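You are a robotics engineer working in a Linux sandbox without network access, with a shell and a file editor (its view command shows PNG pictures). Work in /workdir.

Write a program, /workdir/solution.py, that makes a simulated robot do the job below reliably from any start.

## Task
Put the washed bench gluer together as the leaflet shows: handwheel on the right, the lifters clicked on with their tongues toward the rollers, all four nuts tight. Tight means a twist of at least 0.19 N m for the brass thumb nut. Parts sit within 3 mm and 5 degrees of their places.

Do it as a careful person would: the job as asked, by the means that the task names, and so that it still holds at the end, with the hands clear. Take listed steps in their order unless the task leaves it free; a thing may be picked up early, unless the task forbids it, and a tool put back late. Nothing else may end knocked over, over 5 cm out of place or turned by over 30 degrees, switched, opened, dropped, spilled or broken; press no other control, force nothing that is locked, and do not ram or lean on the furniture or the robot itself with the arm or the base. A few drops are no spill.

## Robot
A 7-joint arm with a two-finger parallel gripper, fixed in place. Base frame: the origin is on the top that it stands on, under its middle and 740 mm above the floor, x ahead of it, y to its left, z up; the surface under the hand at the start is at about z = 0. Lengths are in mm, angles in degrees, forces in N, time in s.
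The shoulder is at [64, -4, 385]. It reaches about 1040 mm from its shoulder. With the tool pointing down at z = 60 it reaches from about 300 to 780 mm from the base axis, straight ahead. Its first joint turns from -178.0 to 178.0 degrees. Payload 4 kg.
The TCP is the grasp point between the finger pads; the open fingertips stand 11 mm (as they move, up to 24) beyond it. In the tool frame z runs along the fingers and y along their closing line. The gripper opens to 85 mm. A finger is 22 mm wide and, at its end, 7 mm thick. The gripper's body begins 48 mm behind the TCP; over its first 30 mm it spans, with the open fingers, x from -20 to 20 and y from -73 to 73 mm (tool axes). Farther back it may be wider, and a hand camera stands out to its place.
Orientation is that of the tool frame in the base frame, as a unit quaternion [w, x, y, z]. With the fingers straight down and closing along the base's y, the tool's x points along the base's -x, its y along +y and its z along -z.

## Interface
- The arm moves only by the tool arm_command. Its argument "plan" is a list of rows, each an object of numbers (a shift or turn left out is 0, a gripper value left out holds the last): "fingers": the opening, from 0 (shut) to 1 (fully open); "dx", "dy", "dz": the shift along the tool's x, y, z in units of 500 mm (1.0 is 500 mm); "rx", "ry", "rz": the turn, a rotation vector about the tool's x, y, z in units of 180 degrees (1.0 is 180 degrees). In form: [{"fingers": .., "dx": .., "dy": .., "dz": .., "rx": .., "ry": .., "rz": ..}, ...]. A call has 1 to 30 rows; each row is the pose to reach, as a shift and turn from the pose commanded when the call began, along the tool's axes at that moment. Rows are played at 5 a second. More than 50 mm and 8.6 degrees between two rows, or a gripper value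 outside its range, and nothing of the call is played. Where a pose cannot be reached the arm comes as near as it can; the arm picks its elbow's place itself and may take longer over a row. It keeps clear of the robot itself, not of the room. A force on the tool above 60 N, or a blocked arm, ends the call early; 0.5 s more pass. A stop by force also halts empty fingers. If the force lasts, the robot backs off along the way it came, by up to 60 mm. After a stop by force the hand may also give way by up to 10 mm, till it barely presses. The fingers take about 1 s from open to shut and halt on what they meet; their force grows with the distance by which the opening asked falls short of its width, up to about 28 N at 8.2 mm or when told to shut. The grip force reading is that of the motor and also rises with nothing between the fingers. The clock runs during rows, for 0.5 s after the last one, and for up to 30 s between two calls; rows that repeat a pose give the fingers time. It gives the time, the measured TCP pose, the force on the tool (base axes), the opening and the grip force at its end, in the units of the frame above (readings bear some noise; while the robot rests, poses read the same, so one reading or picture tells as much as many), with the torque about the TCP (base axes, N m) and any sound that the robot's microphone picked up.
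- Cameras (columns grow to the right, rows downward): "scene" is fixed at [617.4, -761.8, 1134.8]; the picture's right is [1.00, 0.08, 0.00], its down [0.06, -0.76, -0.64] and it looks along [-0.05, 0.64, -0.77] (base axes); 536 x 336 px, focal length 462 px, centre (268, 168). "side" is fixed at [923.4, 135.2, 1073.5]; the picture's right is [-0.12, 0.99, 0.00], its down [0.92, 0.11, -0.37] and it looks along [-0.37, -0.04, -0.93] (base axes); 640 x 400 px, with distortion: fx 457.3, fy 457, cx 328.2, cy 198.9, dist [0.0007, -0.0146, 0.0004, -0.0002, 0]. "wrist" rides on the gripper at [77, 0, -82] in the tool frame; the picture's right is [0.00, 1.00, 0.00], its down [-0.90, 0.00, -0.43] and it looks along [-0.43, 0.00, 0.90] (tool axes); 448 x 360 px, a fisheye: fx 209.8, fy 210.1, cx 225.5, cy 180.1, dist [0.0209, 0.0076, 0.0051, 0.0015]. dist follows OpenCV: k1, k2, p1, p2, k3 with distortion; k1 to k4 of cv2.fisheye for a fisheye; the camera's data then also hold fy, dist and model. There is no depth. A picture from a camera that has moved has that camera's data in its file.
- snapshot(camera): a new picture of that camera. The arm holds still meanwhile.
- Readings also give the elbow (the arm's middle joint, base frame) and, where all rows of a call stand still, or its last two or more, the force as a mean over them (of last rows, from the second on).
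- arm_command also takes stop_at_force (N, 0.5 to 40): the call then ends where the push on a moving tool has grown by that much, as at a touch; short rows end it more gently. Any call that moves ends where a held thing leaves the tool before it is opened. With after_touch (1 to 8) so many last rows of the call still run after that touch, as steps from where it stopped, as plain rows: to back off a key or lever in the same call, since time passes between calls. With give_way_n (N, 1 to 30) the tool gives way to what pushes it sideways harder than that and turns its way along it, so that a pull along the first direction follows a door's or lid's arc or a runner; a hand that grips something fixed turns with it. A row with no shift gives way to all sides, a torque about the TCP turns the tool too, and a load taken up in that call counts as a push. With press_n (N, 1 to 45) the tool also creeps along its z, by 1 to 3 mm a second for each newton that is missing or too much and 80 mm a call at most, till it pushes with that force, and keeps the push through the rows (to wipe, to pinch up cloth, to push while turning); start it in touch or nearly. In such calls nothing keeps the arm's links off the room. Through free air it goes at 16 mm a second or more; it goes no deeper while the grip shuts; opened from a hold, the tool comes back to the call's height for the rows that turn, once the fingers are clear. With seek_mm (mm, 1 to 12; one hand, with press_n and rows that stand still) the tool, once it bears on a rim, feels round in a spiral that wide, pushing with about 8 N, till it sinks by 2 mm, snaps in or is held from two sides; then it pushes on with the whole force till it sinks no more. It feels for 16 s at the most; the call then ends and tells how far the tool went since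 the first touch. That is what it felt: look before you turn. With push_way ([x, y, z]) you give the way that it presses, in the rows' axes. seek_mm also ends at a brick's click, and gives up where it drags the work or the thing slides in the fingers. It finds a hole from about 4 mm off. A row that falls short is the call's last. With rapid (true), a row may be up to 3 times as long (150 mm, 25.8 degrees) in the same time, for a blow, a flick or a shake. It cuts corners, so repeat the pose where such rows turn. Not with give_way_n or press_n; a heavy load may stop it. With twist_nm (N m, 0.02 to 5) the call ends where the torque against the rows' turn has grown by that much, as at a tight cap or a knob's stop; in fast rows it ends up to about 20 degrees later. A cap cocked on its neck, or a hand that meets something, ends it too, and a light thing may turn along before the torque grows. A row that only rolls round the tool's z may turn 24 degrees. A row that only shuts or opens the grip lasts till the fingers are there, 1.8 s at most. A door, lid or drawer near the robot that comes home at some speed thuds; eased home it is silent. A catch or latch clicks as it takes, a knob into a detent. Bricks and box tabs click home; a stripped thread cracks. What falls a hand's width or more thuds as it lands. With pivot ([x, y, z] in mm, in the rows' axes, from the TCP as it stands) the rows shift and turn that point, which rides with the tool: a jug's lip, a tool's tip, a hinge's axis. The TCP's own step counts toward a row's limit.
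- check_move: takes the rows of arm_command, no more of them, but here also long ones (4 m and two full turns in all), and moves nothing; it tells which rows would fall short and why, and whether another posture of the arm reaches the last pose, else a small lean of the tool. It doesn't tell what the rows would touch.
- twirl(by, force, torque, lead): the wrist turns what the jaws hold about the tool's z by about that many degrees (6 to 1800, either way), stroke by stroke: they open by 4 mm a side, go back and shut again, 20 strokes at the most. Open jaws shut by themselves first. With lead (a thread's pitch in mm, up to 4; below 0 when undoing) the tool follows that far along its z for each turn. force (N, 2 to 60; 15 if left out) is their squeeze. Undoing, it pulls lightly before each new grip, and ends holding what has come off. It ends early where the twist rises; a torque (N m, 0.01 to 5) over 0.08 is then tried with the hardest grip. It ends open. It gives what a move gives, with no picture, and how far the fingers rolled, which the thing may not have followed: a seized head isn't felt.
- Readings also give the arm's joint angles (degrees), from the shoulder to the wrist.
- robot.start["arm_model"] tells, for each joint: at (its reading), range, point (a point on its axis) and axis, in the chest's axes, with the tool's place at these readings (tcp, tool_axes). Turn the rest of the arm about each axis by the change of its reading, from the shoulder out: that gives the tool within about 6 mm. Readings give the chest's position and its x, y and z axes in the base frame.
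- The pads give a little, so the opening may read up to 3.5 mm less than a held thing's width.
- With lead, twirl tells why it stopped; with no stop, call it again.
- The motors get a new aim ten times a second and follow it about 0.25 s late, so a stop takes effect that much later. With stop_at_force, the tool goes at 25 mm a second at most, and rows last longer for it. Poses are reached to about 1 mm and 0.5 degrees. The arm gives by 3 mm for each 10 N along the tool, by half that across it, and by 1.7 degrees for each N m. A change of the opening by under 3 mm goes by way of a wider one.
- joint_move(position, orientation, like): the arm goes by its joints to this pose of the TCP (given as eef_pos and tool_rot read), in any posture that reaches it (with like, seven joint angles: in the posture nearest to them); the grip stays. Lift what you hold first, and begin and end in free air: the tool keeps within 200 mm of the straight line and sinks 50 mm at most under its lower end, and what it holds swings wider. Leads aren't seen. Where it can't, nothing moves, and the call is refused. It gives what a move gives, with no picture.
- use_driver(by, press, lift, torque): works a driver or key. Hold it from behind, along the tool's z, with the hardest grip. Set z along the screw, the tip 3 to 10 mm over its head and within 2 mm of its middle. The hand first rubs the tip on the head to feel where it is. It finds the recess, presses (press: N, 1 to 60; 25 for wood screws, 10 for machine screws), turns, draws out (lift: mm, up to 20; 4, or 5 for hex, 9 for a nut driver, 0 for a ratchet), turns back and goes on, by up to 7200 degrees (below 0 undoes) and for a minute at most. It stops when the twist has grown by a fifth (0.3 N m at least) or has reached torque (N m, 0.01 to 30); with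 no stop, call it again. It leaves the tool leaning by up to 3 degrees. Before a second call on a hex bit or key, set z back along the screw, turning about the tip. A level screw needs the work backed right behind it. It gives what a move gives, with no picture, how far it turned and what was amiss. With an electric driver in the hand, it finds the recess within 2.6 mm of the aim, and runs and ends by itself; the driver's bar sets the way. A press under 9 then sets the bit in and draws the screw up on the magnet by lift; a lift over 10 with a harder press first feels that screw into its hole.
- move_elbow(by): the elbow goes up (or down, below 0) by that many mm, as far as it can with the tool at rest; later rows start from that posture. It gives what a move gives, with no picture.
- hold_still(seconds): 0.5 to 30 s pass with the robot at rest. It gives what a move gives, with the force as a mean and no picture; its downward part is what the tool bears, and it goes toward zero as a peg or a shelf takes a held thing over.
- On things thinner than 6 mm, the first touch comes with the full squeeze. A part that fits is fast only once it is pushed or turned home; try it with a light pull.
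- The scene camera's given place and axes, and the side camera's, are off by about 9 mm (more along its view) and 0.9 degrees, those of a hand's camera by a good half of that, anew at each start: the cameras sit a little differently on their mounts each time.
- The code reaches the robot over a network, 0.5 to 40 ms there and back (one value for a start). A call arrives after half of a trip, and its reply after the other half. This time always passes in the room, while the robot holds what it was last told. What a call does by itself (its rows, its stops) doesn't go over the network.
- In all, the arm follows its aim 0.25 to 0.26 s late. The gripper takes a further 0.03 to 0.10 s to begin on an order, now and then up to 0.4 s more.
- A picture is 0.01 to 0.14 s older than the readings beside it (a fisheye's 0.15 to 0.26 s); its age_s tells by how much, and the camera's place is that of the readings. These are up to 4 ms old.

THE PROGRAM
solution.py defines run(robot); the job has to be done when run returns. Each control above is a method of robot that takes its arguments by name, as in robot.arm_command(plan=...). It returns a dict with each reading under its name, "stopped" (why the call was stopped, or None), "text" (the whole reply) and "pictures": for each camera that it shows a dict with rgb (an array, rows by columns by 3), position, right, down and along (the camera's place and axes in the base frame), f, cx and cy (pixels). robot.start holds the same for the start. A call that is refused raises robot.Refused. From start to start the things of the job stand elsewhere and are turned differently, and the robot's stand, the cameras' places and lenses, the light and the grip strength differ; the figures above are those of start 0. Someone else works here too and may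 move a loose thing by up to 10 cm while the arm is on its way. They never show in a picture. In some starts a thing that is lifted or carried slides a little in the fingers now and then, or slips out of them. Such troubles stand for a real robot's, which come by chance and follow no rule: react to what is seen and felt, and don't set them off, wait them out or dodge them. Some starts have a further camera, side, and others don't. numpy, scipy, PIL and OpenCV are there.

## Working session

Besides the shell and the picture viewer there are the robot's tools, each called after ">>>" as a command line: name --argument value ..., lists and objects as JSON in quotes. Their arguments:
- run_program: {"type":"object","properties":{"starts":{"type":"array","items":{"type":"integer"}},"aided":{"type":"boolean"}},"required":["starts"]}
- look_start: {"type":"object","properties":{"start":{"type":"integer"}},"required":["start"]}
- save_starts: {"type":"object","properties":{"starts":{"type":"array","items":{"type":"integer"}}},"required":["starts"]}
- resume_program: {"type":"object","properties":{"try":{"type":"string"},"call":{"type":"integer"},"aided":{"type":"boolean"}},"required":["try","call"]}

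Start 0 reads:
clock: 0.0
eef_pos: [303.5, 329.1, 380.7]
tool_rot: [0.0, 0.0, 1.0, 0.0]
force: [-0.6, 0.0, -0.1]
wrist_torque: [0.01, -0.03, 0.01]
gripper_width: 84.9
grip_force: 0.1
joint angles: [48.7, 15.6, -6.1, 93.1, 1.7, 71.4, 124.9]
elbow: [139.4, 81.7, 790.4]
chest position: [0.0, -0.1, 384.7]
chest axes: [[1.0, 0.0, 0.0], [0.0, 1.0, 0.0], [0.0, 0.0, 1.0]]
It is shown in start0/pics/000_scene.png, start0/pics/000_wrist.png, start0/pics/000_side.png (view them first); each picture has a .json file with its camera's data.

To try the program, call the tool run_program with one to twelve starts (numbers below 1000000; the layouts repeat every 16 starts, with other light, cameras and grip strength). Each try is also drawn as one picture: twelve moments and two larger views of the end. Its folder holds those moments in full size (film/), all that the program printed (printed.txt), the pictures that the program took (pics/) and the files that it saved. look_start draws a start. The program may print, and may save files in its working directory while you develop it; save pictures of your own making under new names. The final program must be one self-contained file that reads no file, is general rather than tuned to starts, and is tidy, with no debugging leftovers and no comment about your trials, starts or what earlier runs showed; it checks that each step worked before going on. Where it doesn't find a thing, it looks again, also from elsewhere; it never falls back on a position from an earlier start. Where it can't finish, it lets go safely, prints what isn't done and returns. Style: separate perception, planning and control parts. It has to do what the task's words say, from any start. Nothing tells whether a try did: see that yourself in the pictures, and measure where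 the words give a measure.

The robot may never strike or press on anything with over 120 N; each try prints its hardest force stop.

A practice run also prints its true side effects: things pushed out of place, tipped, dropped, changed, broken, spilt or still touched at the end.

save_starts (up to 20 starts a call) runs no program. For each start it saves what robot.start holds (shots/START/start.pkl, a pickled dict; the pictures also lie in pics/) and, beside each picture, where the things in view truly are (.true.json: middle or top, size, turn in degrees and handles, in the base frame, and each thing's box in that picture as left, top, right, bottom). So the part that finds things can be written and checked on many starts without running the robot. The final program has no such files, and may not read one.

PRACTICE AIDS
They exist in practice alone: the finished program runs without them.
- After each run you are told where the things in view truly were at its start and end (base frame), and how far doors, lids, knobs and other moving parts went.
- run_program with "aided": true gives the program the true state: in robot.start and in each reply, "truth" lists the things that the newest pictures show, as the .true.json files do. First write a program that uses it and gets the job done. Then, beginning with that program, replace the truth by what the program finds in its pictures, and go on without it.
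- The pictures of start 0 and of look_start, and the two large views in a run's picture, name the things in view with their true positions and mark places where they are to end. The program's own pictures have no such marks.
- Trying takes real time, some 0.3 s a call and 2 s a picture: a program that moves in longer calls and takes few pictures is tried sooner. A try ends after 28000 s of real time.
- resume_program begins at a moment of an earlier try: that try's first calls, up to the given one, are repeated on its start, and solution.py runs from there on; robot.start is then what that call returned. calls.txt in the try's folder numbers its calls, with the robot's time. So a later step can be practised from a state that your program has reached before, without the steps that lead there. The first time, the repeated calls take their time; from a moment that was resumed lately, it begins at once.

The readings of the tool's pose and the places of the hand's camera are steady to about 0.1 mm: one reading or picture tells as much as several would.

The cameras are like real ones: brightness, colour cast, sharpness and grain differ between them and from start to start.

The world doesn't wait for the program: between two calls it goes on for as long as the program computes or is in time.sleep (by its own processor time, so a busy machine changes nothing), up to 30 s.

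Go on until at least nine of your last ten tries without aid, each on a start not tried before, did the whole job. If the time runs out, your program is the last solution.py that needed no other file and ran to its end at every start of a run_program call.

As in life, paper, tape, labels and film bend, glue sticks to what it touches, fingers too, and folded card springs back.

```bash
cd /workdir; ls -laR . | head -50; cat start0/pics/*.json; nproc; free -g; python3 -V; pip list 2>/dev/null
```

```text
.:
total 16
drwxr-xr-x  4 agent agent 4096 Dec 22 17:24 .
drwxr-xr-x 22 root  root  4096 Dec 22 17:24 ..
drwxr-xr-x  2 agent agent 4096 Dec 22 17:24 pics
drwxr-xr-x  3 agent agent 4096 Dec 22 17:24 start0

./pics:
total 8
drwxr-xr-x 2 agent agent 4096 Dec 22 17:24 .
drwxr-xr-x 4 agent agent 4096 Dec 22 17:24 ..

./start0:
total 12
drwxr-xr-x 3 agent agent 4096 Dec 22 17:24 .
drwxr-xr-x 4 agent agent 4096 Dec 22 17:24 ..
drwxr-xr-x 2 agent agent 4096 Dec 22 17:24 pics

./start0/pics:
total 936
drwxr-xr-x 2 agent agent   4096 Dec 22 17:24 .
drwxr-xr-x 3 agent agent   4096 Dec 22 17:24 ..
-rw-r--r-- 1 agent agent    193 Jan  1  1970 000_scene.json
-rw-r--r-- 1 agent agent 295738 Jan  1  1970 000_scene.png
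-rw-r--r-- 1 agent agent    275 Jan  1  1970 000_side.json
-rw-r--r-- 1 agent agent 381451 Jan  1  1970 000_side.png
-rw-r--r-- 1 agent agent    265 Jan  1  1970 000_wrist.json
-rw-r--r-- 1 agent agent 253692 Jan  1  1970 000_wrist.png
{"position": [617.4, -761.8, 1134.8], "right": [0.9969, 0.079, 0.0], "down": [0.0605, -0.7635, -0.643], "along": [-0.0508, 0.641, -0.7659], "f": 461.6, "cx": 268.0, "cy": 168.0, "age_s": 0.111}{"position": [923.4, 135.2, 1073.5], "right": [-0.1199, 0.9928, 0.0], "down": [0.9227, 0.1114, -0.3689], "along": [-0.3663, -0.0442, -0.9295], "f": 457.3, "cx": 328.2, "cy": 198.9, "fy": 457.0, "dist": [0.0007, -0.0146, 0.0004, -0.0002, 0], "model": "radial", "age_s": 0.072}{"position": [225.2, 328.3, 462.7], "right": [0.0007, 1.0, 0.0003], "down": [0.9024, -0.0007, 0.4309], "along": [0.4309, -0.0, -0.9024], "f": 209.8, "cx": 225.5, "cy": 180.1, "fy": 210.1, "dist": [0.0209, 0.0076, 0.0051, 0.0015], "model": "fisheye", "age_s": 0.216}2
               total        used        free      shared  buff/cache   available
Mem:               3           0           3           0           0           3
Swap:              0           0           0
Python 3.13.15
```

View /workdir/start0/pics/000_scene.png

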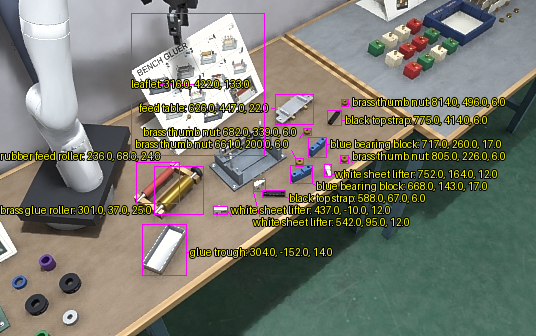

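View /workdir/start0/pics/000_wrist.png

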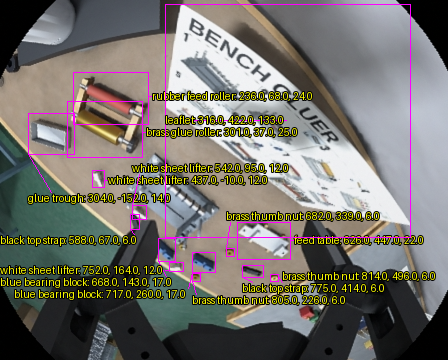

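View /workdir/start0/pics/000_side.png

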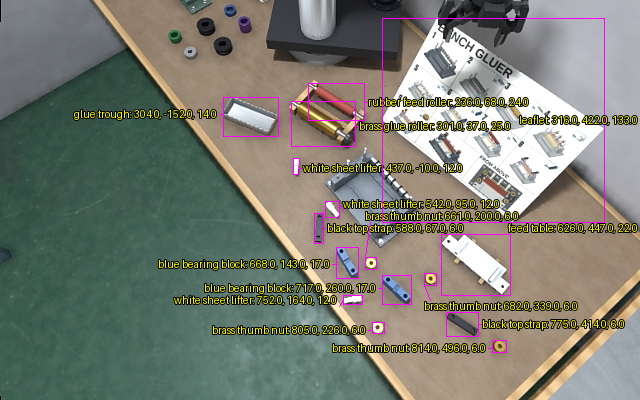

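>>> save_starts --starts '[0,1,2,3,4,5,6,7,8,9,10,11,12,13,14,15]'

```text
shots/0: start.pkl, pics/000_scene.true.json, pics/000_wrist.true.json, pics/000_side.true.json
shots/1: start.pkl, pics/000_scene.true.json, pics/000_wrist.true.json, pics/000_side.true.json
shots/2: start.pkl, pics/000_scene.true.json, pics/000_wrist.true.json, pics/000_side.true.json
shots/3: start.pkl, pics/000_scene.true.json, pics/000_wrist.true.json, pics/000_side.true.json
shots/4: start.pkl, pics/000_scene.true.json, pics/000_wrist.true.json, pics/000_side.true.json
shots/5: start.pkl, pics/000_scene.true.json, pics/000_wrist.true.json, pics/000_side.true.json
shots/6: start.pkl, pics/000_scene.true.json, pics/000_wrist.true.json, pics/000_side.true.json
shots/7: start.pkl, pics/000_scene.true.json, pics/000_wrist.true.json, pics/000_side.true.json
shots/8: start.pkl, pics/000_scene.true.json, pics/000_wrist.true.json, pics/000_side.true.json
shots/9: start.pkl, pics/000_scene.true.json, pics/000_wrist.true.json, pics/000_side.true.json
shots/10: start.pkl, pics/000_scene.true.json, pics/000_wrist.true.json, pics/000_side.true.json
shots/11: start.pkl, pics/000_scene.true.json, pics/000_wrist.true.json, pics/000_side.true.json
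shots/12: start.pkl, pics/000_scene.true.json, pics/000_wrist.true.json, pics/000_side.true.json
shots/13: start.pkl, pics/000_scene.true.json, pics/000_wrist.true.json, pics/000_side.true.json
shots/14: start.pkl, pics/000_scene.true.json, pics/000_wrist.true.json, pics/000_side.true.json
shots/15: start.pkl, pics/000_scene.true.json, pics/000_wrist.true.json, pics/000_side.true.json
```

>>> look_start --start 1

```text
clock: 0.0
eef_pos: [53.1, 456.4, 373.1]
tool_rot: [0.0, 0.0, 1.0, -0.001]
force: [-0.9, -0.1, -0.1]
wrist_torque: [0.04, 0.02, -0.01]
gripper_width: 85.3
grip_force: 0.0
joint angles: [87.8, 22.0, -4.3, 85.2, 1.7, 73.0, 87.8]
elbow: [71.5, 156.3, 775.4]
chest position: [0.1, 0.3, 384.8]
chest axes: [[1.0, 0.0, 0.0], [0.0, 1.0, 0.0], [0.0, 0.0, 1.0]]
pictures: runs/002_start1/pics/000_scene.png, runs/002_start1/pics/000_wrist.png, runs/002_start1/pics/000_side.png
```

View /workdir/runs/002_start1/pics/000_scene.png

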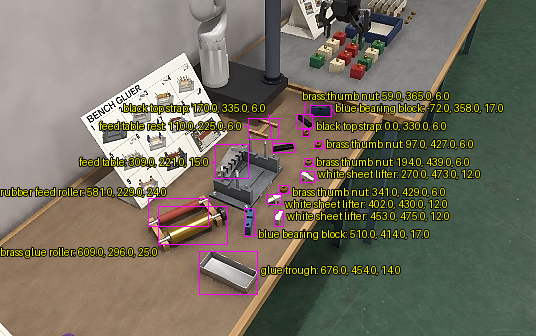

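```bash
cd /workdir; python3 -c "
import json,glob,pickle
for s in range(16):
    d=pickle.load(open(f'shots/{s}/start.pkl','rb'))
    print('== start',s,d['eef_pos'],d['tool_rot'],d['joint angles'],list(d['pictures']))
    seen={}
    for f in glob.glob(f'shots/{s}/pics/*.true.json'):
        for t in json.load(open(f))['things']:
            seen[(t['name'],tuple(t['centre']))]=t
    for k in sorted(seen):
        t=seen[k]
        print('  ',t['name'],t['centre'],t['size'],t['yaw'],t['tilt'],t['foot_top_z'],{a:b for a,b in t.items() if a not in ('name','centre','size','yaw','tilt','foot_top_z','box')})
" | cut -c1-170 | head -170
```

```text
== start 0 [303.5, 329.1, 380.7] [0.0, 0.0, 1.0, 0.0] [48.7, 15.6, -6.1, 93.1, 1.7, 71.4, 124.9] ['scene', 'wrist', 'side']
   black top strap [588.0, 67.0, 6.0] [16.0, 70.0, 12.0] 93.0 0 [0.0, 12.0] {}
   black top strap [775.0, 414.0, 6.0] [16.0, 70.0, 12.0] 153.0 0 [0.0, 12.0] {}
   blue bearing block [668.0, 143.0, 17.0] [16.0, 70.0, 34.0] -53.0 0 [0.0, 34.0] {}
   blue bearing block [717.0, 260.0, 17.0] [16.0, 70.0, 34.0] -38.0 0 [0.0, 34.0] {}
   brass glue roller [301.0, 37.0, 25.0] [42.0, 42.0, 191.0] -30.0 90 [0.0, 50.0] {}
   brass thumb nut [661.0, 200.0, 6.0] [25.0, 25.0, 12.0] 121.0 0 [0.0, 12.0] {}
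   brass thumb nut [682.0, 339.0, 6.0] [25.0, 25.0, 12.0] 6.0 0 [0.0, 12.0] {}
   brass thumb nut [805.0, 226.0, 6.0] [25.0, 25.0, 12.0] 138.0 0 [0.0, 12.0] {}
   brass thumb nut [814.0, 496.0, 6.0] [25.0, 25.0, 12.0] 102.0 0 [0.0, 12.0] {}
   feed table [626.0, 447.0, 22.0] [174.0, 55.0, 19.0] 53.0 0 [12.0, 31.0] {}
   glue trough [304.0, -152.0, 14.0] [137.0, 56.0, 28.0] 72.0 0 [0.0, 28.0] {}
   leaflet [316.0, 422.0, 133.0] [420.0, 193.0, 265.0] 53.0 0 [0.0, 265.0] {}
   rubber feed roller [236.0, 68.0, 24.0] [24.0, 24.0, 180.0] -30.0 90 [10.0, 38.0] {}
   white sheet lifter [437.0, -10.0, 12.0] [14.0, 41.0, 24.0] 97.0 0 [0.0, 24.0] {}
   white sheet lifter [542.0, 95.0, 12.0] [14.0, 41.0, 24.0] 135.0 0 [0.0, 24.0] {}
   white sheet lifter [752.0, 164.0, 12.0] [14.0, 41.0, 24.0] 17.0 0 [0.0, 24.0] {}
== start 1 [53.1, 456.4, 373.1] [0.0, 0.0, 1.0, -0.001] [87.8, 22.0, -4.3, 85.2, 1.7, 73.0, 87.8] ['scene', 'wrist', 'side']
   black top strap [0.0, 330.0, 6.0] [16.0, 70.0, 12.0] -26.0 0 [0.0, 12.0] {}
   black top strap [170.0, 335.0, 6.0] [16.0, 70.0, 12.0] 44.0 0 [0.0, 12.0] {}
   blue bearing block [-72.0, 358.0, 17.0] [16.0, 70.0, 34.0] 25.0 0 [0.0, 34.0] {}
   blue bearing block [510.0, 414.0, 17.0] [16.0, 70.0, 34.0] 113.0 0 [0.0, 34.0] {}
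   brass glue roller [609.0, 296.0, 25.0] [42.0, 42.0, 191.0] 63.0 90 [0.0, 50.0] {}
   brass thumb nut [59.0, 365.0, 6.0] [25.0, 25.0, 12.0] 121.0 0 [0.0, 12.0] {}
   brass thumb nut [97.0, 427.0, 6.0] [25.0, 25.0, 12.0] 109.0 0 [0.0, 12.0] {}
   brass thumb nut [194.0, 439.0, 6.0] [25.0, 25.0, 12.0] 1.0 0 [0.0, 12.0] {}
   brass thumb nut [341.0, 429.0, 6.0] [25.0, 25.0, 12.0] 90.0 0 [0.0, 12.0] {}
   feed table [309.0, 221.0, 15.0] [174.0, 55.0, 19.0] -168.0 8 [-1.0, 31.0] {}
   feed table rest [110.0, 225.0, 6.0] [80.0, 76.0, 12.0] -180.0 0 [0.0, 12.0] {}
   glue trough [676.0, 454.0, 14.0] [137.0, 56.0, 28.0] -89.0 0 [0.0, 28.0] {}
   rubber feed roller [581.0, 229.0, 24.0] [24.0, 24.0, 180.0] 63.0 90 [10.0, 38.0] {}
   white sheet lifter [270.0, 473.0, 12.0] [14.0, 41.0, 24.0] 171.0 0 [0.0, 24.0] {}
   white sheet lifter [402.0, 430.0, 12.0] [14.0, 41.0, 24.0] 59.0 0 [0.0, 24.0] {}
   white sheet lifter [453.0, 475.0, 12.0] [14.0, 41.0, 24.0] -80.0 0 [0.0, 24.0] {}
== start 2 [372.6, 308.1, 375.6] [0.0, 0.0, 1.0, 0.0] [40.4, 19.6, -5.7, 88.4, 2.0, 72.1, 133.7] ['scene', 'wrist', 'side']
   black top strap [-34.0, 415.0, 6.0] [16.0, 70.0, 12.0] 67.0 0 [0.0, 12.0] {}
   black top strap [170.0, 491.0, 6.0] [16.0, 70.0, 12.0] 107.0 0 [0.0, 12.0] {}
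   blue bearing block [15.0, 510.0, 17.0] [16.0, 70.0, 34.0] 65.0 0 [0.0, 34.0] {}
   blue bearing block [405.0, 221.0, 17.0] [16.0, 70.0, 34.0] -134.0 0 [0.0, 34.0] {}
   brass glue roller [674.0, 276.0, 25.0] [42.0, 42.0, 191.0] 99.0 90 [0.0, 50.0] {}
   brass thumb nut [72.0, 383.0, 6.0] [25.0, 25.0, 12.0] -56.0 0 [0.0, 12.0] {}
   brass thumb nut [148.0, 379.0, 6.0] [25.0, 25.0, 12.0] 146.0 0 [0.0, 12.0] {}
   brass thumb nut [261.0, 459.0, 6.0] [25.0, 25.0, 12.0] -72.0 0 [0.0, 12.0] {}
   brass thumb nut [265.0, 518.0, 6.0] [25.0, 25.0, 12.0] 176.0 0 [0.0, 12.0] {}
   feed table [149.0, 298.0, 22.0] [174.0, 55.0, 19.0] -173.0 0 [12.0, 31.0] {}
   glue trough [625.0, 415.0, 14.0] [137.0, 56.0, 28.0] 178.0 0 [0.0, 28.0] {}
   leaflet [417.0, 30.0, 133.0] [420.0, 193.0, 265.0] -171.0 0 [0.0, 265.0] {}
   rubber feed roller [691.0, 206.0, 24.0] [24.0, 24.0, 180.0] 99.0 90 [10.0, 38.0] {}
   white sheet lifter [254.0, 381.0, 12.0] [14.0, 41.0, 24.0] 28.0 0 [0.0, 24.0] {}
   white sheet lifter [411.0, 460.0, 12.0] [14.0, 41.0, 24.0] 22.0 0 [0.0, 24.0] {}
   white sheet lifter [482.0, 445.0, 12.0] [14.0, 41.0, 24.0] 159.0 0 [0.0, 24.0] {}
== start 3 [440.6, -177.4, 371.8] [0.0, 0.0, 1.0, 0.0] [4.6, 19.4, 41.0, 93.6, -13.3, 71.9, -141.1] ['scene', 'wrist', 'side']
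   black top strap [181.0, 201.0, 6.0] [16.0, 70.0, 12.0] -73.0 0 [0.0, 12.0] {}
   black top strap [293.0, -47.0, 6.0] [16.0, 70.0, 12.0] 162.0 0 [0.0, 12.0] {}
   blue bearing block [374.0, -191.0, 17.0] [16.0, 70.0, 34.0] 65.0 0 [0.0, 34.0] {}
   blue bearing block [382.0, 45.0, 17.0] [16.0, 70.0, 34.0] 149.0 0 [0.0, 34.0] {}
   brass glue roller [655.0, -328.0, 25.0] [42.0, 42.0, 191.0] 55.0 90 [0.0, 50.0] {}
   brass thumb nut [248.0, 120.0, 6.0] [25.0, 25.0, 12.0] -97.0 0 [0.0, 12.0] {}
   brass thumb nut [413.0, 153.0, 6.0] [25.0, 25.0, 12.0] 138.0 0 [0.0, 12.0] {}
   brass thumb nut [465.0, 50.0, 6.0] [25.0, 25.0, 12.0] -75.0 0 [0.0, 12.0] {}
   brass thumb nut [490.0, -10.0, 6.0] [25.0, 25.0, 12.0] -52.0 0 [0.0, 12.0] {}
   feed table [327.0, 205.0, 10.0] [174.0, 55.0, 19.0] -31.0 0 [0.0, 19.0] {}
   glue trough [702.0, -228.0, 14.0] [137.0, 56.0, 28.0] 142.0 0 [0.0, 28.0] {}
   leaflet [310.0, -388.0, 133.0] [420.0, 193.0, 265.0] 147.0 0 [0.0, 265.0] {}
   rubber feed roller [618.0, -390.0, 24.0] [24.0, 24.0, 180.0] 55.0 90 [10.0, 38.0] {}
   white sheet lifter [540.0, 34.0, 12.0] [14.0, 41.0, 24.0] -5.0 0 [0.0, 24.0] {}
   white sheet lifter [591.0, -86.0, 12.0] [14.0, 41.0, 24.0] -147.0 0 [0.0, 24.0] {}
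   white sheet lifter [614.0, -25.0, 12.0] [14.0, 41.0, 24.0] -129.0 0 [0.0, 24.0] {}
== start 4 [460.2, 5.7, 378.6] [0.001, 0.001, 1.0, 0.0] [127.0, -42.6, 86.5, 96.8, 42.6, 87.2, 135.8] ['scene', 'wrist', 'side']
   black top strap [721.0, 214.0, 6.0] [16.0, 70.0, 12.0] 141.0 0 [0.0, 12.0] {}
   black top strap [778.0, 369.0, 6.0] [16.0, 70.0, 12.0] 122.0 0 [0.0, 12.0] {}
   blue bearing block [426.0, 295.0, 17.0] [16.0, 70.0, 34.0] -43.0 0 [0.0, 34.0] {}
   blue bearing block [448.0, 258.0, 17.0] [16.0, 70.0, 34.0] -31.0 0 [0.0, 34.0] {}
   brass glue roller [291.0, -12.0, 25.0] [42.0, 42.0, 191.0] -49.0 90 [0.0, 50.0] {}
   brass thumb nut [627.0, 255.0, 6.0] [25.0, 25.0, 12.0] -39.0 0 [0.0, 12.0] {}
   brass thumb nut [695.0, 292.0, 6.0] [25.0, 25.0, 12.0] -60.0 0 [0.0, 12.0] {}
   brass thumb nut [808.0, 229.0, 6.0] [25.0, 25.0, 12.0] 14.0 0 [0.0, 12.0] {}
   brass thumb nut [839.0, 326.0, 6.0] [25.0, 25.0, 12.0] -137.0 0 [0.0, 12.0] {}
   feed table [652.0, 401.0, 22.0] [174.0, 55.0, 19.0] 12.0 0 [12.0, 31.0] {}
   glue trough [385.0, -59.0, 14.0] [137.0, 56.0, 28.0] 55.0 0 [0.0, 28.0] {}
   roller rest [263.0, 11.0, 14.0] [172.0, 108.0, 28.0] 41.0 0 [0.0, 28.0] {}
   rubber feed roller [239.0, 39.0, 24.0] [24.0, 24.0, 180.0] -49.0 90 [10.0, 38.0] {}
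   white sheet lifter [578.0, -46.0, 12.0] [14.0, 41.0, 24.0] 111.0 0 [0.0, 24.0] {}
   white sheet lifter [641.0, 199.0, 12.0] [14.0, 41.0, 24.0] -7.0 0 [0.0, 24.0] {}
   white sheet lifter [651.0, 95.0, 12.0] [14.0, 41.0, 24.0] 40.0 0 [0.0, 24.0] {}
== start 5 [479.7, 254.9, 362.1] [0.0, 0.0, 1.0, 0.0] [17.8, 28.6, -21.8, 79.0, 10.6, 74.3, 140.1] ['scene', 'wrist', 'side']
   black top strap [513.0, 352.0, 6.0] [16.0, 70.0, 12.0] -116.0 0 [0.0, 12.0] {}
   black top strap [677.0, 354.0, 6.0] [16.0, 70.0, 12.0] 42.0 0 [0.0, 12.0] {}
   blue bearing block [475.0, -25.0, 17.0] [16.0, 70.0, 34.0] 114.0 0 [0.0, 34.0] {}
   blue bearing block [861.0, 463.0, 17.0] [16.0, 70.0, 34.0] -130.0 0 [0.0, 34.0] {}
   brass glue roller [321.0, 41.0, 25.0] [42.0, 42.0, 191.0] -18.0 90 [0.0, 50.0] {}
   brass thumb nut [644.0, 306.0, 6.0] [25.0, 25.0, 12.0] -166.0 0 [0.0, 12.0] {}
   brass thumb nut [745.0, 175.0, 6.0] [25.0, 25.0, 12.0] -66.0 0 [0.0, 12.0] {}
   brass thumb nut [767.0, 292.0, 6.0] [25.0, 25.0, 12.0] 43.0 0 [0.0, 12.0] {}
   brass thumb nut [778.0, 347.0, 6.0] [25.0, 25.0, 12.0] 169.0 0 [0.0, 12.0] {}
   feed table [708.0, 327.0, 22.0] [174.0, 55.0, 19.0] -133.0 0 [12.0, 31.0] {}
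   glue trough [322.0, -159.0, 14.0] [137.0, 56.0, 28.0] -103.0 0 [0.0, 28.0] {}
   leaflet [341.0, 437.0, 133.0] [420.0, 193.0, 265.0] 43.0 0 [0.0, 265.0] {}
   rubber feed roller [251.0, 58.0, 24.0] [24.0, 24.0, 180.0] -18.0 90 [10.0, 38.0] {}
   white sheet lifter [501.0, 51.0, 12.0] [14.0, 41.0, 24.0] 168.0 0 [0.0, 24.0] {}
   white sheet lifter [569.0, 118.0, 12.0] [14.0, 41.0, 24.0] -17.0 0 [0.0, 24.0] {}
   white sheet lifter [656.0, 93.0, 12.0] [14.0, 41.0, 24.0] 140.0 0 [0.0, 24.0] {}
== start 6 [438.6, 198.6, 396.1] [0.0, 0.0, 1.0, 0.0] [0.4, 21.5, -39.0, 86.9, 13.7, 76.5, 139.4] ['scene', 'wrist', 'side']
   black top strap [241.0, 500.0, 6.0] [16.0, 70.0, 12.0] -112.0 0 [0.0, 12.0] {}
   black top strap [369.0, 201.0, 6.0] [16.0, 70.0, 12.0] 105.0 0 [0.0, 12.0] {}
   blue bearing block [-2.0, 386.0, 17.0] [16.0, 70.0, 34.0] 135.0 0 [0.0, 34.0] {}
   blue bearing block [422.0, 489.0, 17.0] [16.0, 70.0, 34.0] -93.0 0 [0.0, 34.0] {}
   brass glue roller [643.0, 288.0, 25.0] [42.0, 42.0, 191.0] 89.0 90 [0.0, 50.0] {}
   brass thumb nut [44.0, 493.0, 6.0] [25.0, 25.0, 12.0] -150.0 0 [0.0, 12.0] {}
   brass thumb nut [111.0, 394.0, 6.0] [25.0, 25.0, 12.0] -39.0 0 [0.0, 12.0] {}
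   brass thumb nut [184.0, 347.0, 6.0] [25.0, 25.0, 12.0] -118.0 0 [0.0, 12.0] {}
   brass thumb nut [347.0, 481.0, 6.0] [25.0, 25.0, 12.0] 149.0 0 [0.0, 12.0] {}
   feed table [140.0, 366.0, 10.0] [174.0, 55.0, 19.0] -128.0 0 [0.0, 19.0] {}
   glue trough [598.0, 403.0, 14.0] [137.0, 56.0, 28.0] 126.0 0 [0.0, 28.0] {}
   leaflet [463.0, 48.0, 133.0] [420.0, 193.0, 265.0] 173.0 0 [0.0, 265.0] {}
   rubber feed roller [647.0, 216.0, 24.0] [24.0, 24.0, 180.0] 89.0 90 [10.0, 38.0] {}
   white sheet lifter [260.0, 368.0, 12.0] [14.0, 41.0, 24.0] -56.0 0 [0.0, 24.0] {}
   white sheet lifter [413.0, 427.0, 12.0] [14.0, 41.0, 24.0] -138.0 0 [0.0, 24.0] {}
   white sheet lifter [487.0, 422.0, 12.0] [14.0, 41.0, 24.0] 139.0 0 [0.0, 24.0] {}
== start 7 [405.4, 151.0, 323.9] [0.0, 0.0, 1.0, -0.002] [-12.0, 21.0, -47.3, 104.5, 17.5, 62.2, 138.3] ['scene', 'wrist', 'side']
   black top strap [604.0, 307.0, 6.0] [16.0, 70.0, 12.0] 6.0 0 [0.0, 12.0] {}
   black top strap [688.0, 94.0, 6.0] [16.0, 70.0, 12.0] 120.0 0 [0.0, 12.0] {}
   blue bearing block [575.0, 64.0, 17.0] [16.0, 70.0, 34.0] -138.0 0 [0.0, 34.0] {}
   blue bearing block [781.0, 470.0, 17.0] [16.0, 70.0, 34.0] 40.0 0 [0.0, 34.0] {}
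   brass glue roller [312.0, -7.0, 25.0] [42.0, 42.0, 191.0] -22.0 90 [0.0, 50.0] {}
   brass thumb nut [705.0, 267.0, 6.0] [25.0, 25.0, 12.0] 140.0 0 [0.0, 12.0] {}
   brass thumb nut [713.0, 335.0, 6.0] [25.0, 25.0, 12.0] 24.0 0 [0.0, 12.0] {}
   brass thumb nut [766.0, 314.0, 6.0] [25.0, 25.0, 12.0] 67.0 0 [0.0, 12.0] {}
   brass thumb nut [849.0, 298.0, 6.0] [25.0, 25.0, 12.0] 71.0 0 [0.0, 12.0] {}
   feed table [544.0, 406.0, 22.0] [174.0, 55.0, 19.0] 47.0 0 [12.0, 31.0] {}
   glue trough [491.0, -48.0, 14.0] [137.0, 56.0, 28.0] -10.0 0 [0.0, 28.0] {}
   leaflet [247.0, 366.0, 133.0] [420.0, 193.0, 265.0] 51.0 0 [0.0, 265.0] {}
   rubber feed roller [243.0, 15.0, 24.0] [24.0, 24.0, 180.0] -22.0 90 [10.0, 38.0] {}
   white sheet lifter [585.0, -10.0, 12.0] [14.0, 41.0, 24.0] -123.0 0 [0.0, 24.0] {}
   white sheet lifter [586.0, 134.0, 12.0] [14.0, 41.0, 24.0] 151.0 0 [0.0, 24.0] {}
   white sheet lifter [644.0, 249.0, 12.0] [14.0, 41.0, 24.0] 145.0 0 [0.0, 24.0] {}
== start 8 [95.5, 449.9, 373.6] [0.0, 0.0, 1.0, 0.0] [81.1, 21.3, -6.1, 86.2, 2.3, 72.6, 92.5] ['scene', 'wrist', 'side']
   black top strap [205.0, 383.0, 6.0] [16.0, 70.0, 12.0] 159.0 0 [0.0, 12.0] {}
   black top strap [228.0, 475.0, 6.0] [16.0, 70.0, 12.0] 162.0 0 [0.0, 12.0] {}
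   blue bearing block [143.0, 477.0, 17.0] [16.0, 70.0, 34.0] -91.0 0 [0.0, 34.0] {}
   blue bearing block [450.0, 474.0, 17.0] [16.0, 70.0, 34.0] 123.0 0 [0.0, 34.0] {}
   brass glue roller [676.0, 291.0, 25.0] [42.0, 42.0, 191.0] 90.0 90 [0.0, 50.0] {}
   brass thumb nut [-5.0, 425.0, 6.0] [25.0, 25.0, 12.0] 15.0 0 [0.0, 12.0] {}
   brass thumb nut [55.0, 418.0, 6.0] [25.0, 25.0, 12.0] 113.0 0 [0.0, 12.0] {}
   brass thumb nut [132.0, 373.0, 6.0] [25.0, 25.0, 12.0] -83.0 0 [0.0, 12.0] {}
   brass thumb nut [283.0, 457.0, 6.0] [25.0, 25.0, 12.0] 94.0 0 [0.0, 12.0] {}
   feed table [192.0, 268.0, 22.0] [174.0, 55.0, 19.0] 154.0 0 [12.0, 31.0] {}
   feed table rest [193.0, 269.0, 6.0] [80.0, 76.0, 12.0] 154.0 0 [0.0, 12.0] {}
   glue trough [702.0, 411.0, 14.0] [137.0, 56.0, 28.0] -149.0 0 [0.0, 28.0] {}
   rubber feed roller [682.0, 219.0, 24.0] [24.0, 24.0, 180.0] 90.0 90 [10.0, 38.0] {}
   white sheet lifter [310.0, 512.0, 12.0] [14.0, 41.0, 24.0] -132.0 0 [0.0, 24.0] {}
   white sheet lifter [383.0, 538.0, 12.0] [14.0, 41.0, 24.0] -123.0 0 [0.0, 24.0] {}
   white sheet lifter [582.0, 464.0, 12.0] [14.0, 41.0, 24.0] -1.0 0 [0.0, 24.0] {}
== start 9 [209.2, 461.2, 303.7] [0.0, 0.0, 1.0, 0.0] [67.7, 29.2, -6.6, 87.4, 3.6, 63.6, 105.0] ['scene', 'wrist', 'side']
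   black top strap [284.0, 169.0, 6.0] [16.0, 70.0, 12.0] -173.0 0 [0.0, 12.0] {}
   black top strap [287.0, 516.0, 6.0] [16.0, 70.0, 12.0] -151.0 0 [0.0, 12.0] {}
   blue bearing block [-2.0, 497.0, 17.0] [16.0, 70.0, 34.0] -94.0 0 [0.0, 34.0] {}
   blue bearing block [152.0, 526.0, 17.0] [16.0, 70.0, 34.0] -139.0 0 [0.0, 34.0] {}
   brass glue roller [665.0, 309.0, 25.0] [42.0, 42.0, 191.0] 122.0 90 [0.0, 50.0] {}
   brass thumb nut [-24.0, 454.0, 6.0] [25.0, 25.0, 12.0] 35.0 0 [0.0, 12.0] {}
   brass thumb nut [204.0, 317.0, 6.0] [25.0, 25.0, 12.0] -137.0 0 [0.0, 12.0] {}
   brass thumb nut [241.0, 441.0, 6.0] [25.0, 25.0, 12.0] 152.0 0 [0.0, 12.0] {}
   brass thumb nut [264.0, 293.0, 6.0] [25.0, 25.0, 12.0] -127.0 0 [0.0, 12.0] {}
   feed table [5.0, 364.0, 10.0] [174.0, 55.0, 19.0] 9.0 0 [0.0, 19.0] {}
   feed table rest [160.0, 225.0, 6.0] [80.0, 76.0, 12.0] -180.0 0 [0.0, 12.0] {}
   glue trough [629.0, 456.0, 14.0] [137.0, 56.0, 28.0] -29.0 0 [0.0, 28.0] {}
   rubber feed roller [708.0, 251.0, 24.0] [24.0, 24.0, 180.0] 122.0 90 [10.0, 38.0] {}
   white sheet lifter [381.0, 437.0, 12.0] [14.0, 41.0, 24.0] 19.0 0 [0.0, 24.0] {}
   white sheet lifter [457.0, 497.0, 12.0] [14.0, 41.0, 24.0] 32.0 0 [0.0, 24.0] {}
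   white sheet lifter [469.0, 432.0, 12.0] [14.0, 41.0, 24.0] -103.0 0 [0.0, 24.0] {}
```

```bash
cd /workdir; mkdir -p v; python3 -c "
import pickle,cv2,numpy as np
ims=[]
for s in range(16):
    d=pickle.load(open(f'shots/{s}/start.pkl','rb'))
    ims.append(cv2.resize(d['pictures']['scene']['rgb'],(536,336)))
    print(s,[(c,p['rgb'].shape,p['f']) for c,p in d['pictures'].items()])
g=np.vstack([np.hstack(ims[i*3:i*3+3]) for i in range(3)])
cv2.imwrite('v/scenes0.png',g[...,::-1])
ims+= [ims[0]*0]*2
g=np.vstack([np.hstack(ims[9+i*3:9+i*3+3]) for i in range(3)])
cv2.imwrite('v/scenes1.png',g[...,::-1])
d=pickle.load(open(f'shots/0/start.pkl','rb'))
cv2.imwrite('v/a.png',cv2.resize(d['pictures']['side']['rgb'][0:380,200:620],None,fx=3.5,fy=3.5,interpolation=cv2.INTER_CUBIC)[...,::-1])
"
```

```text
0 [('scene', (336, 536, 3), 461.6), ('wrist', (360, 448, 3), 209.8), ('side', (400, 640, 3), 457.3)]
1 [('scene', (336, 536, 3), 461.6), ('wrist', (360, 448, 3), 209.8), ('side', (400, 640, 3), 475.2)]
2 [('scene', (336, 536, 3), 449.5), ('wrist', (360, 448, 3), 209.8), ('side', (400, 640, 3), 429.7)]
3 [('scene', (336, 536, 3), 321.5), ('wrist', (360, 448, 3), 209.8), ('side', (400, 640, 3), 540.9)]
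4 [('scene', (336, 536, 3), 382.6), ('wrist', (360, 448, 3), 209.8), ('side', (400, 640, 3), 451.7)]
5 [('scene', (336, 536, 3), 376.9), ('wrist', (360, 448, 3), 209.8), ('side', (400, 640, 3), 390.4)]
6 [('scene', (336, 536, 3), 461.6), ('wrist', (360, 448, 3), 209.8), ('side', (400, 640, 3), 447.9)]
7 [('scene', (336, 536, 3), 461.6), ('wrist', (360, 448, 3), 209.8), ('side', (400, 640, 3), 456.0)]
8 [('scene', (336, 536, 3), 393.2), ('wrist', (360, 448, 3), 209.8), ('side', (400, 640, 3), 540.9)]
9 [('scene', (336, 536, 3), 428.1), ('wrist', (360, 448, 3), 209.8), ('side', (400, 640, 3), 540.9)]
10 [('scene', (336, 536, 3), 389.3), ('wrist', (360, 448, 3), 209.8), ('side', (400, 640, 3), 441.4)]
11 [('scene', (336, 536, 3), 423.8), ('wrist', (360, 448, 3), 209.8), ('side', (400, 640, 3), 540.9)]
12 [('scene', (336, 536, 3), 461.6), ('wrist', (360, 448, 3), 209.8), ('side', (400, 640, 3), 470.0)]
13 [('scene', (336, 536, 3), 348.5), ('wrist', (360, 448, 3), 209.8), ('side', (400, 640, 3), 451.1)]
14 [('scene', (336, 536, 3), 354.4), ('wrist', (360, 448, 3), 209.8), ('side', (400, 640, 3), 490.5)]
15 [('scene', (336, 536, 3), 461.6), ('wrist', (360, 448, 3), 209.8), ('side', (400, 640, 3), 540.9)]
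```

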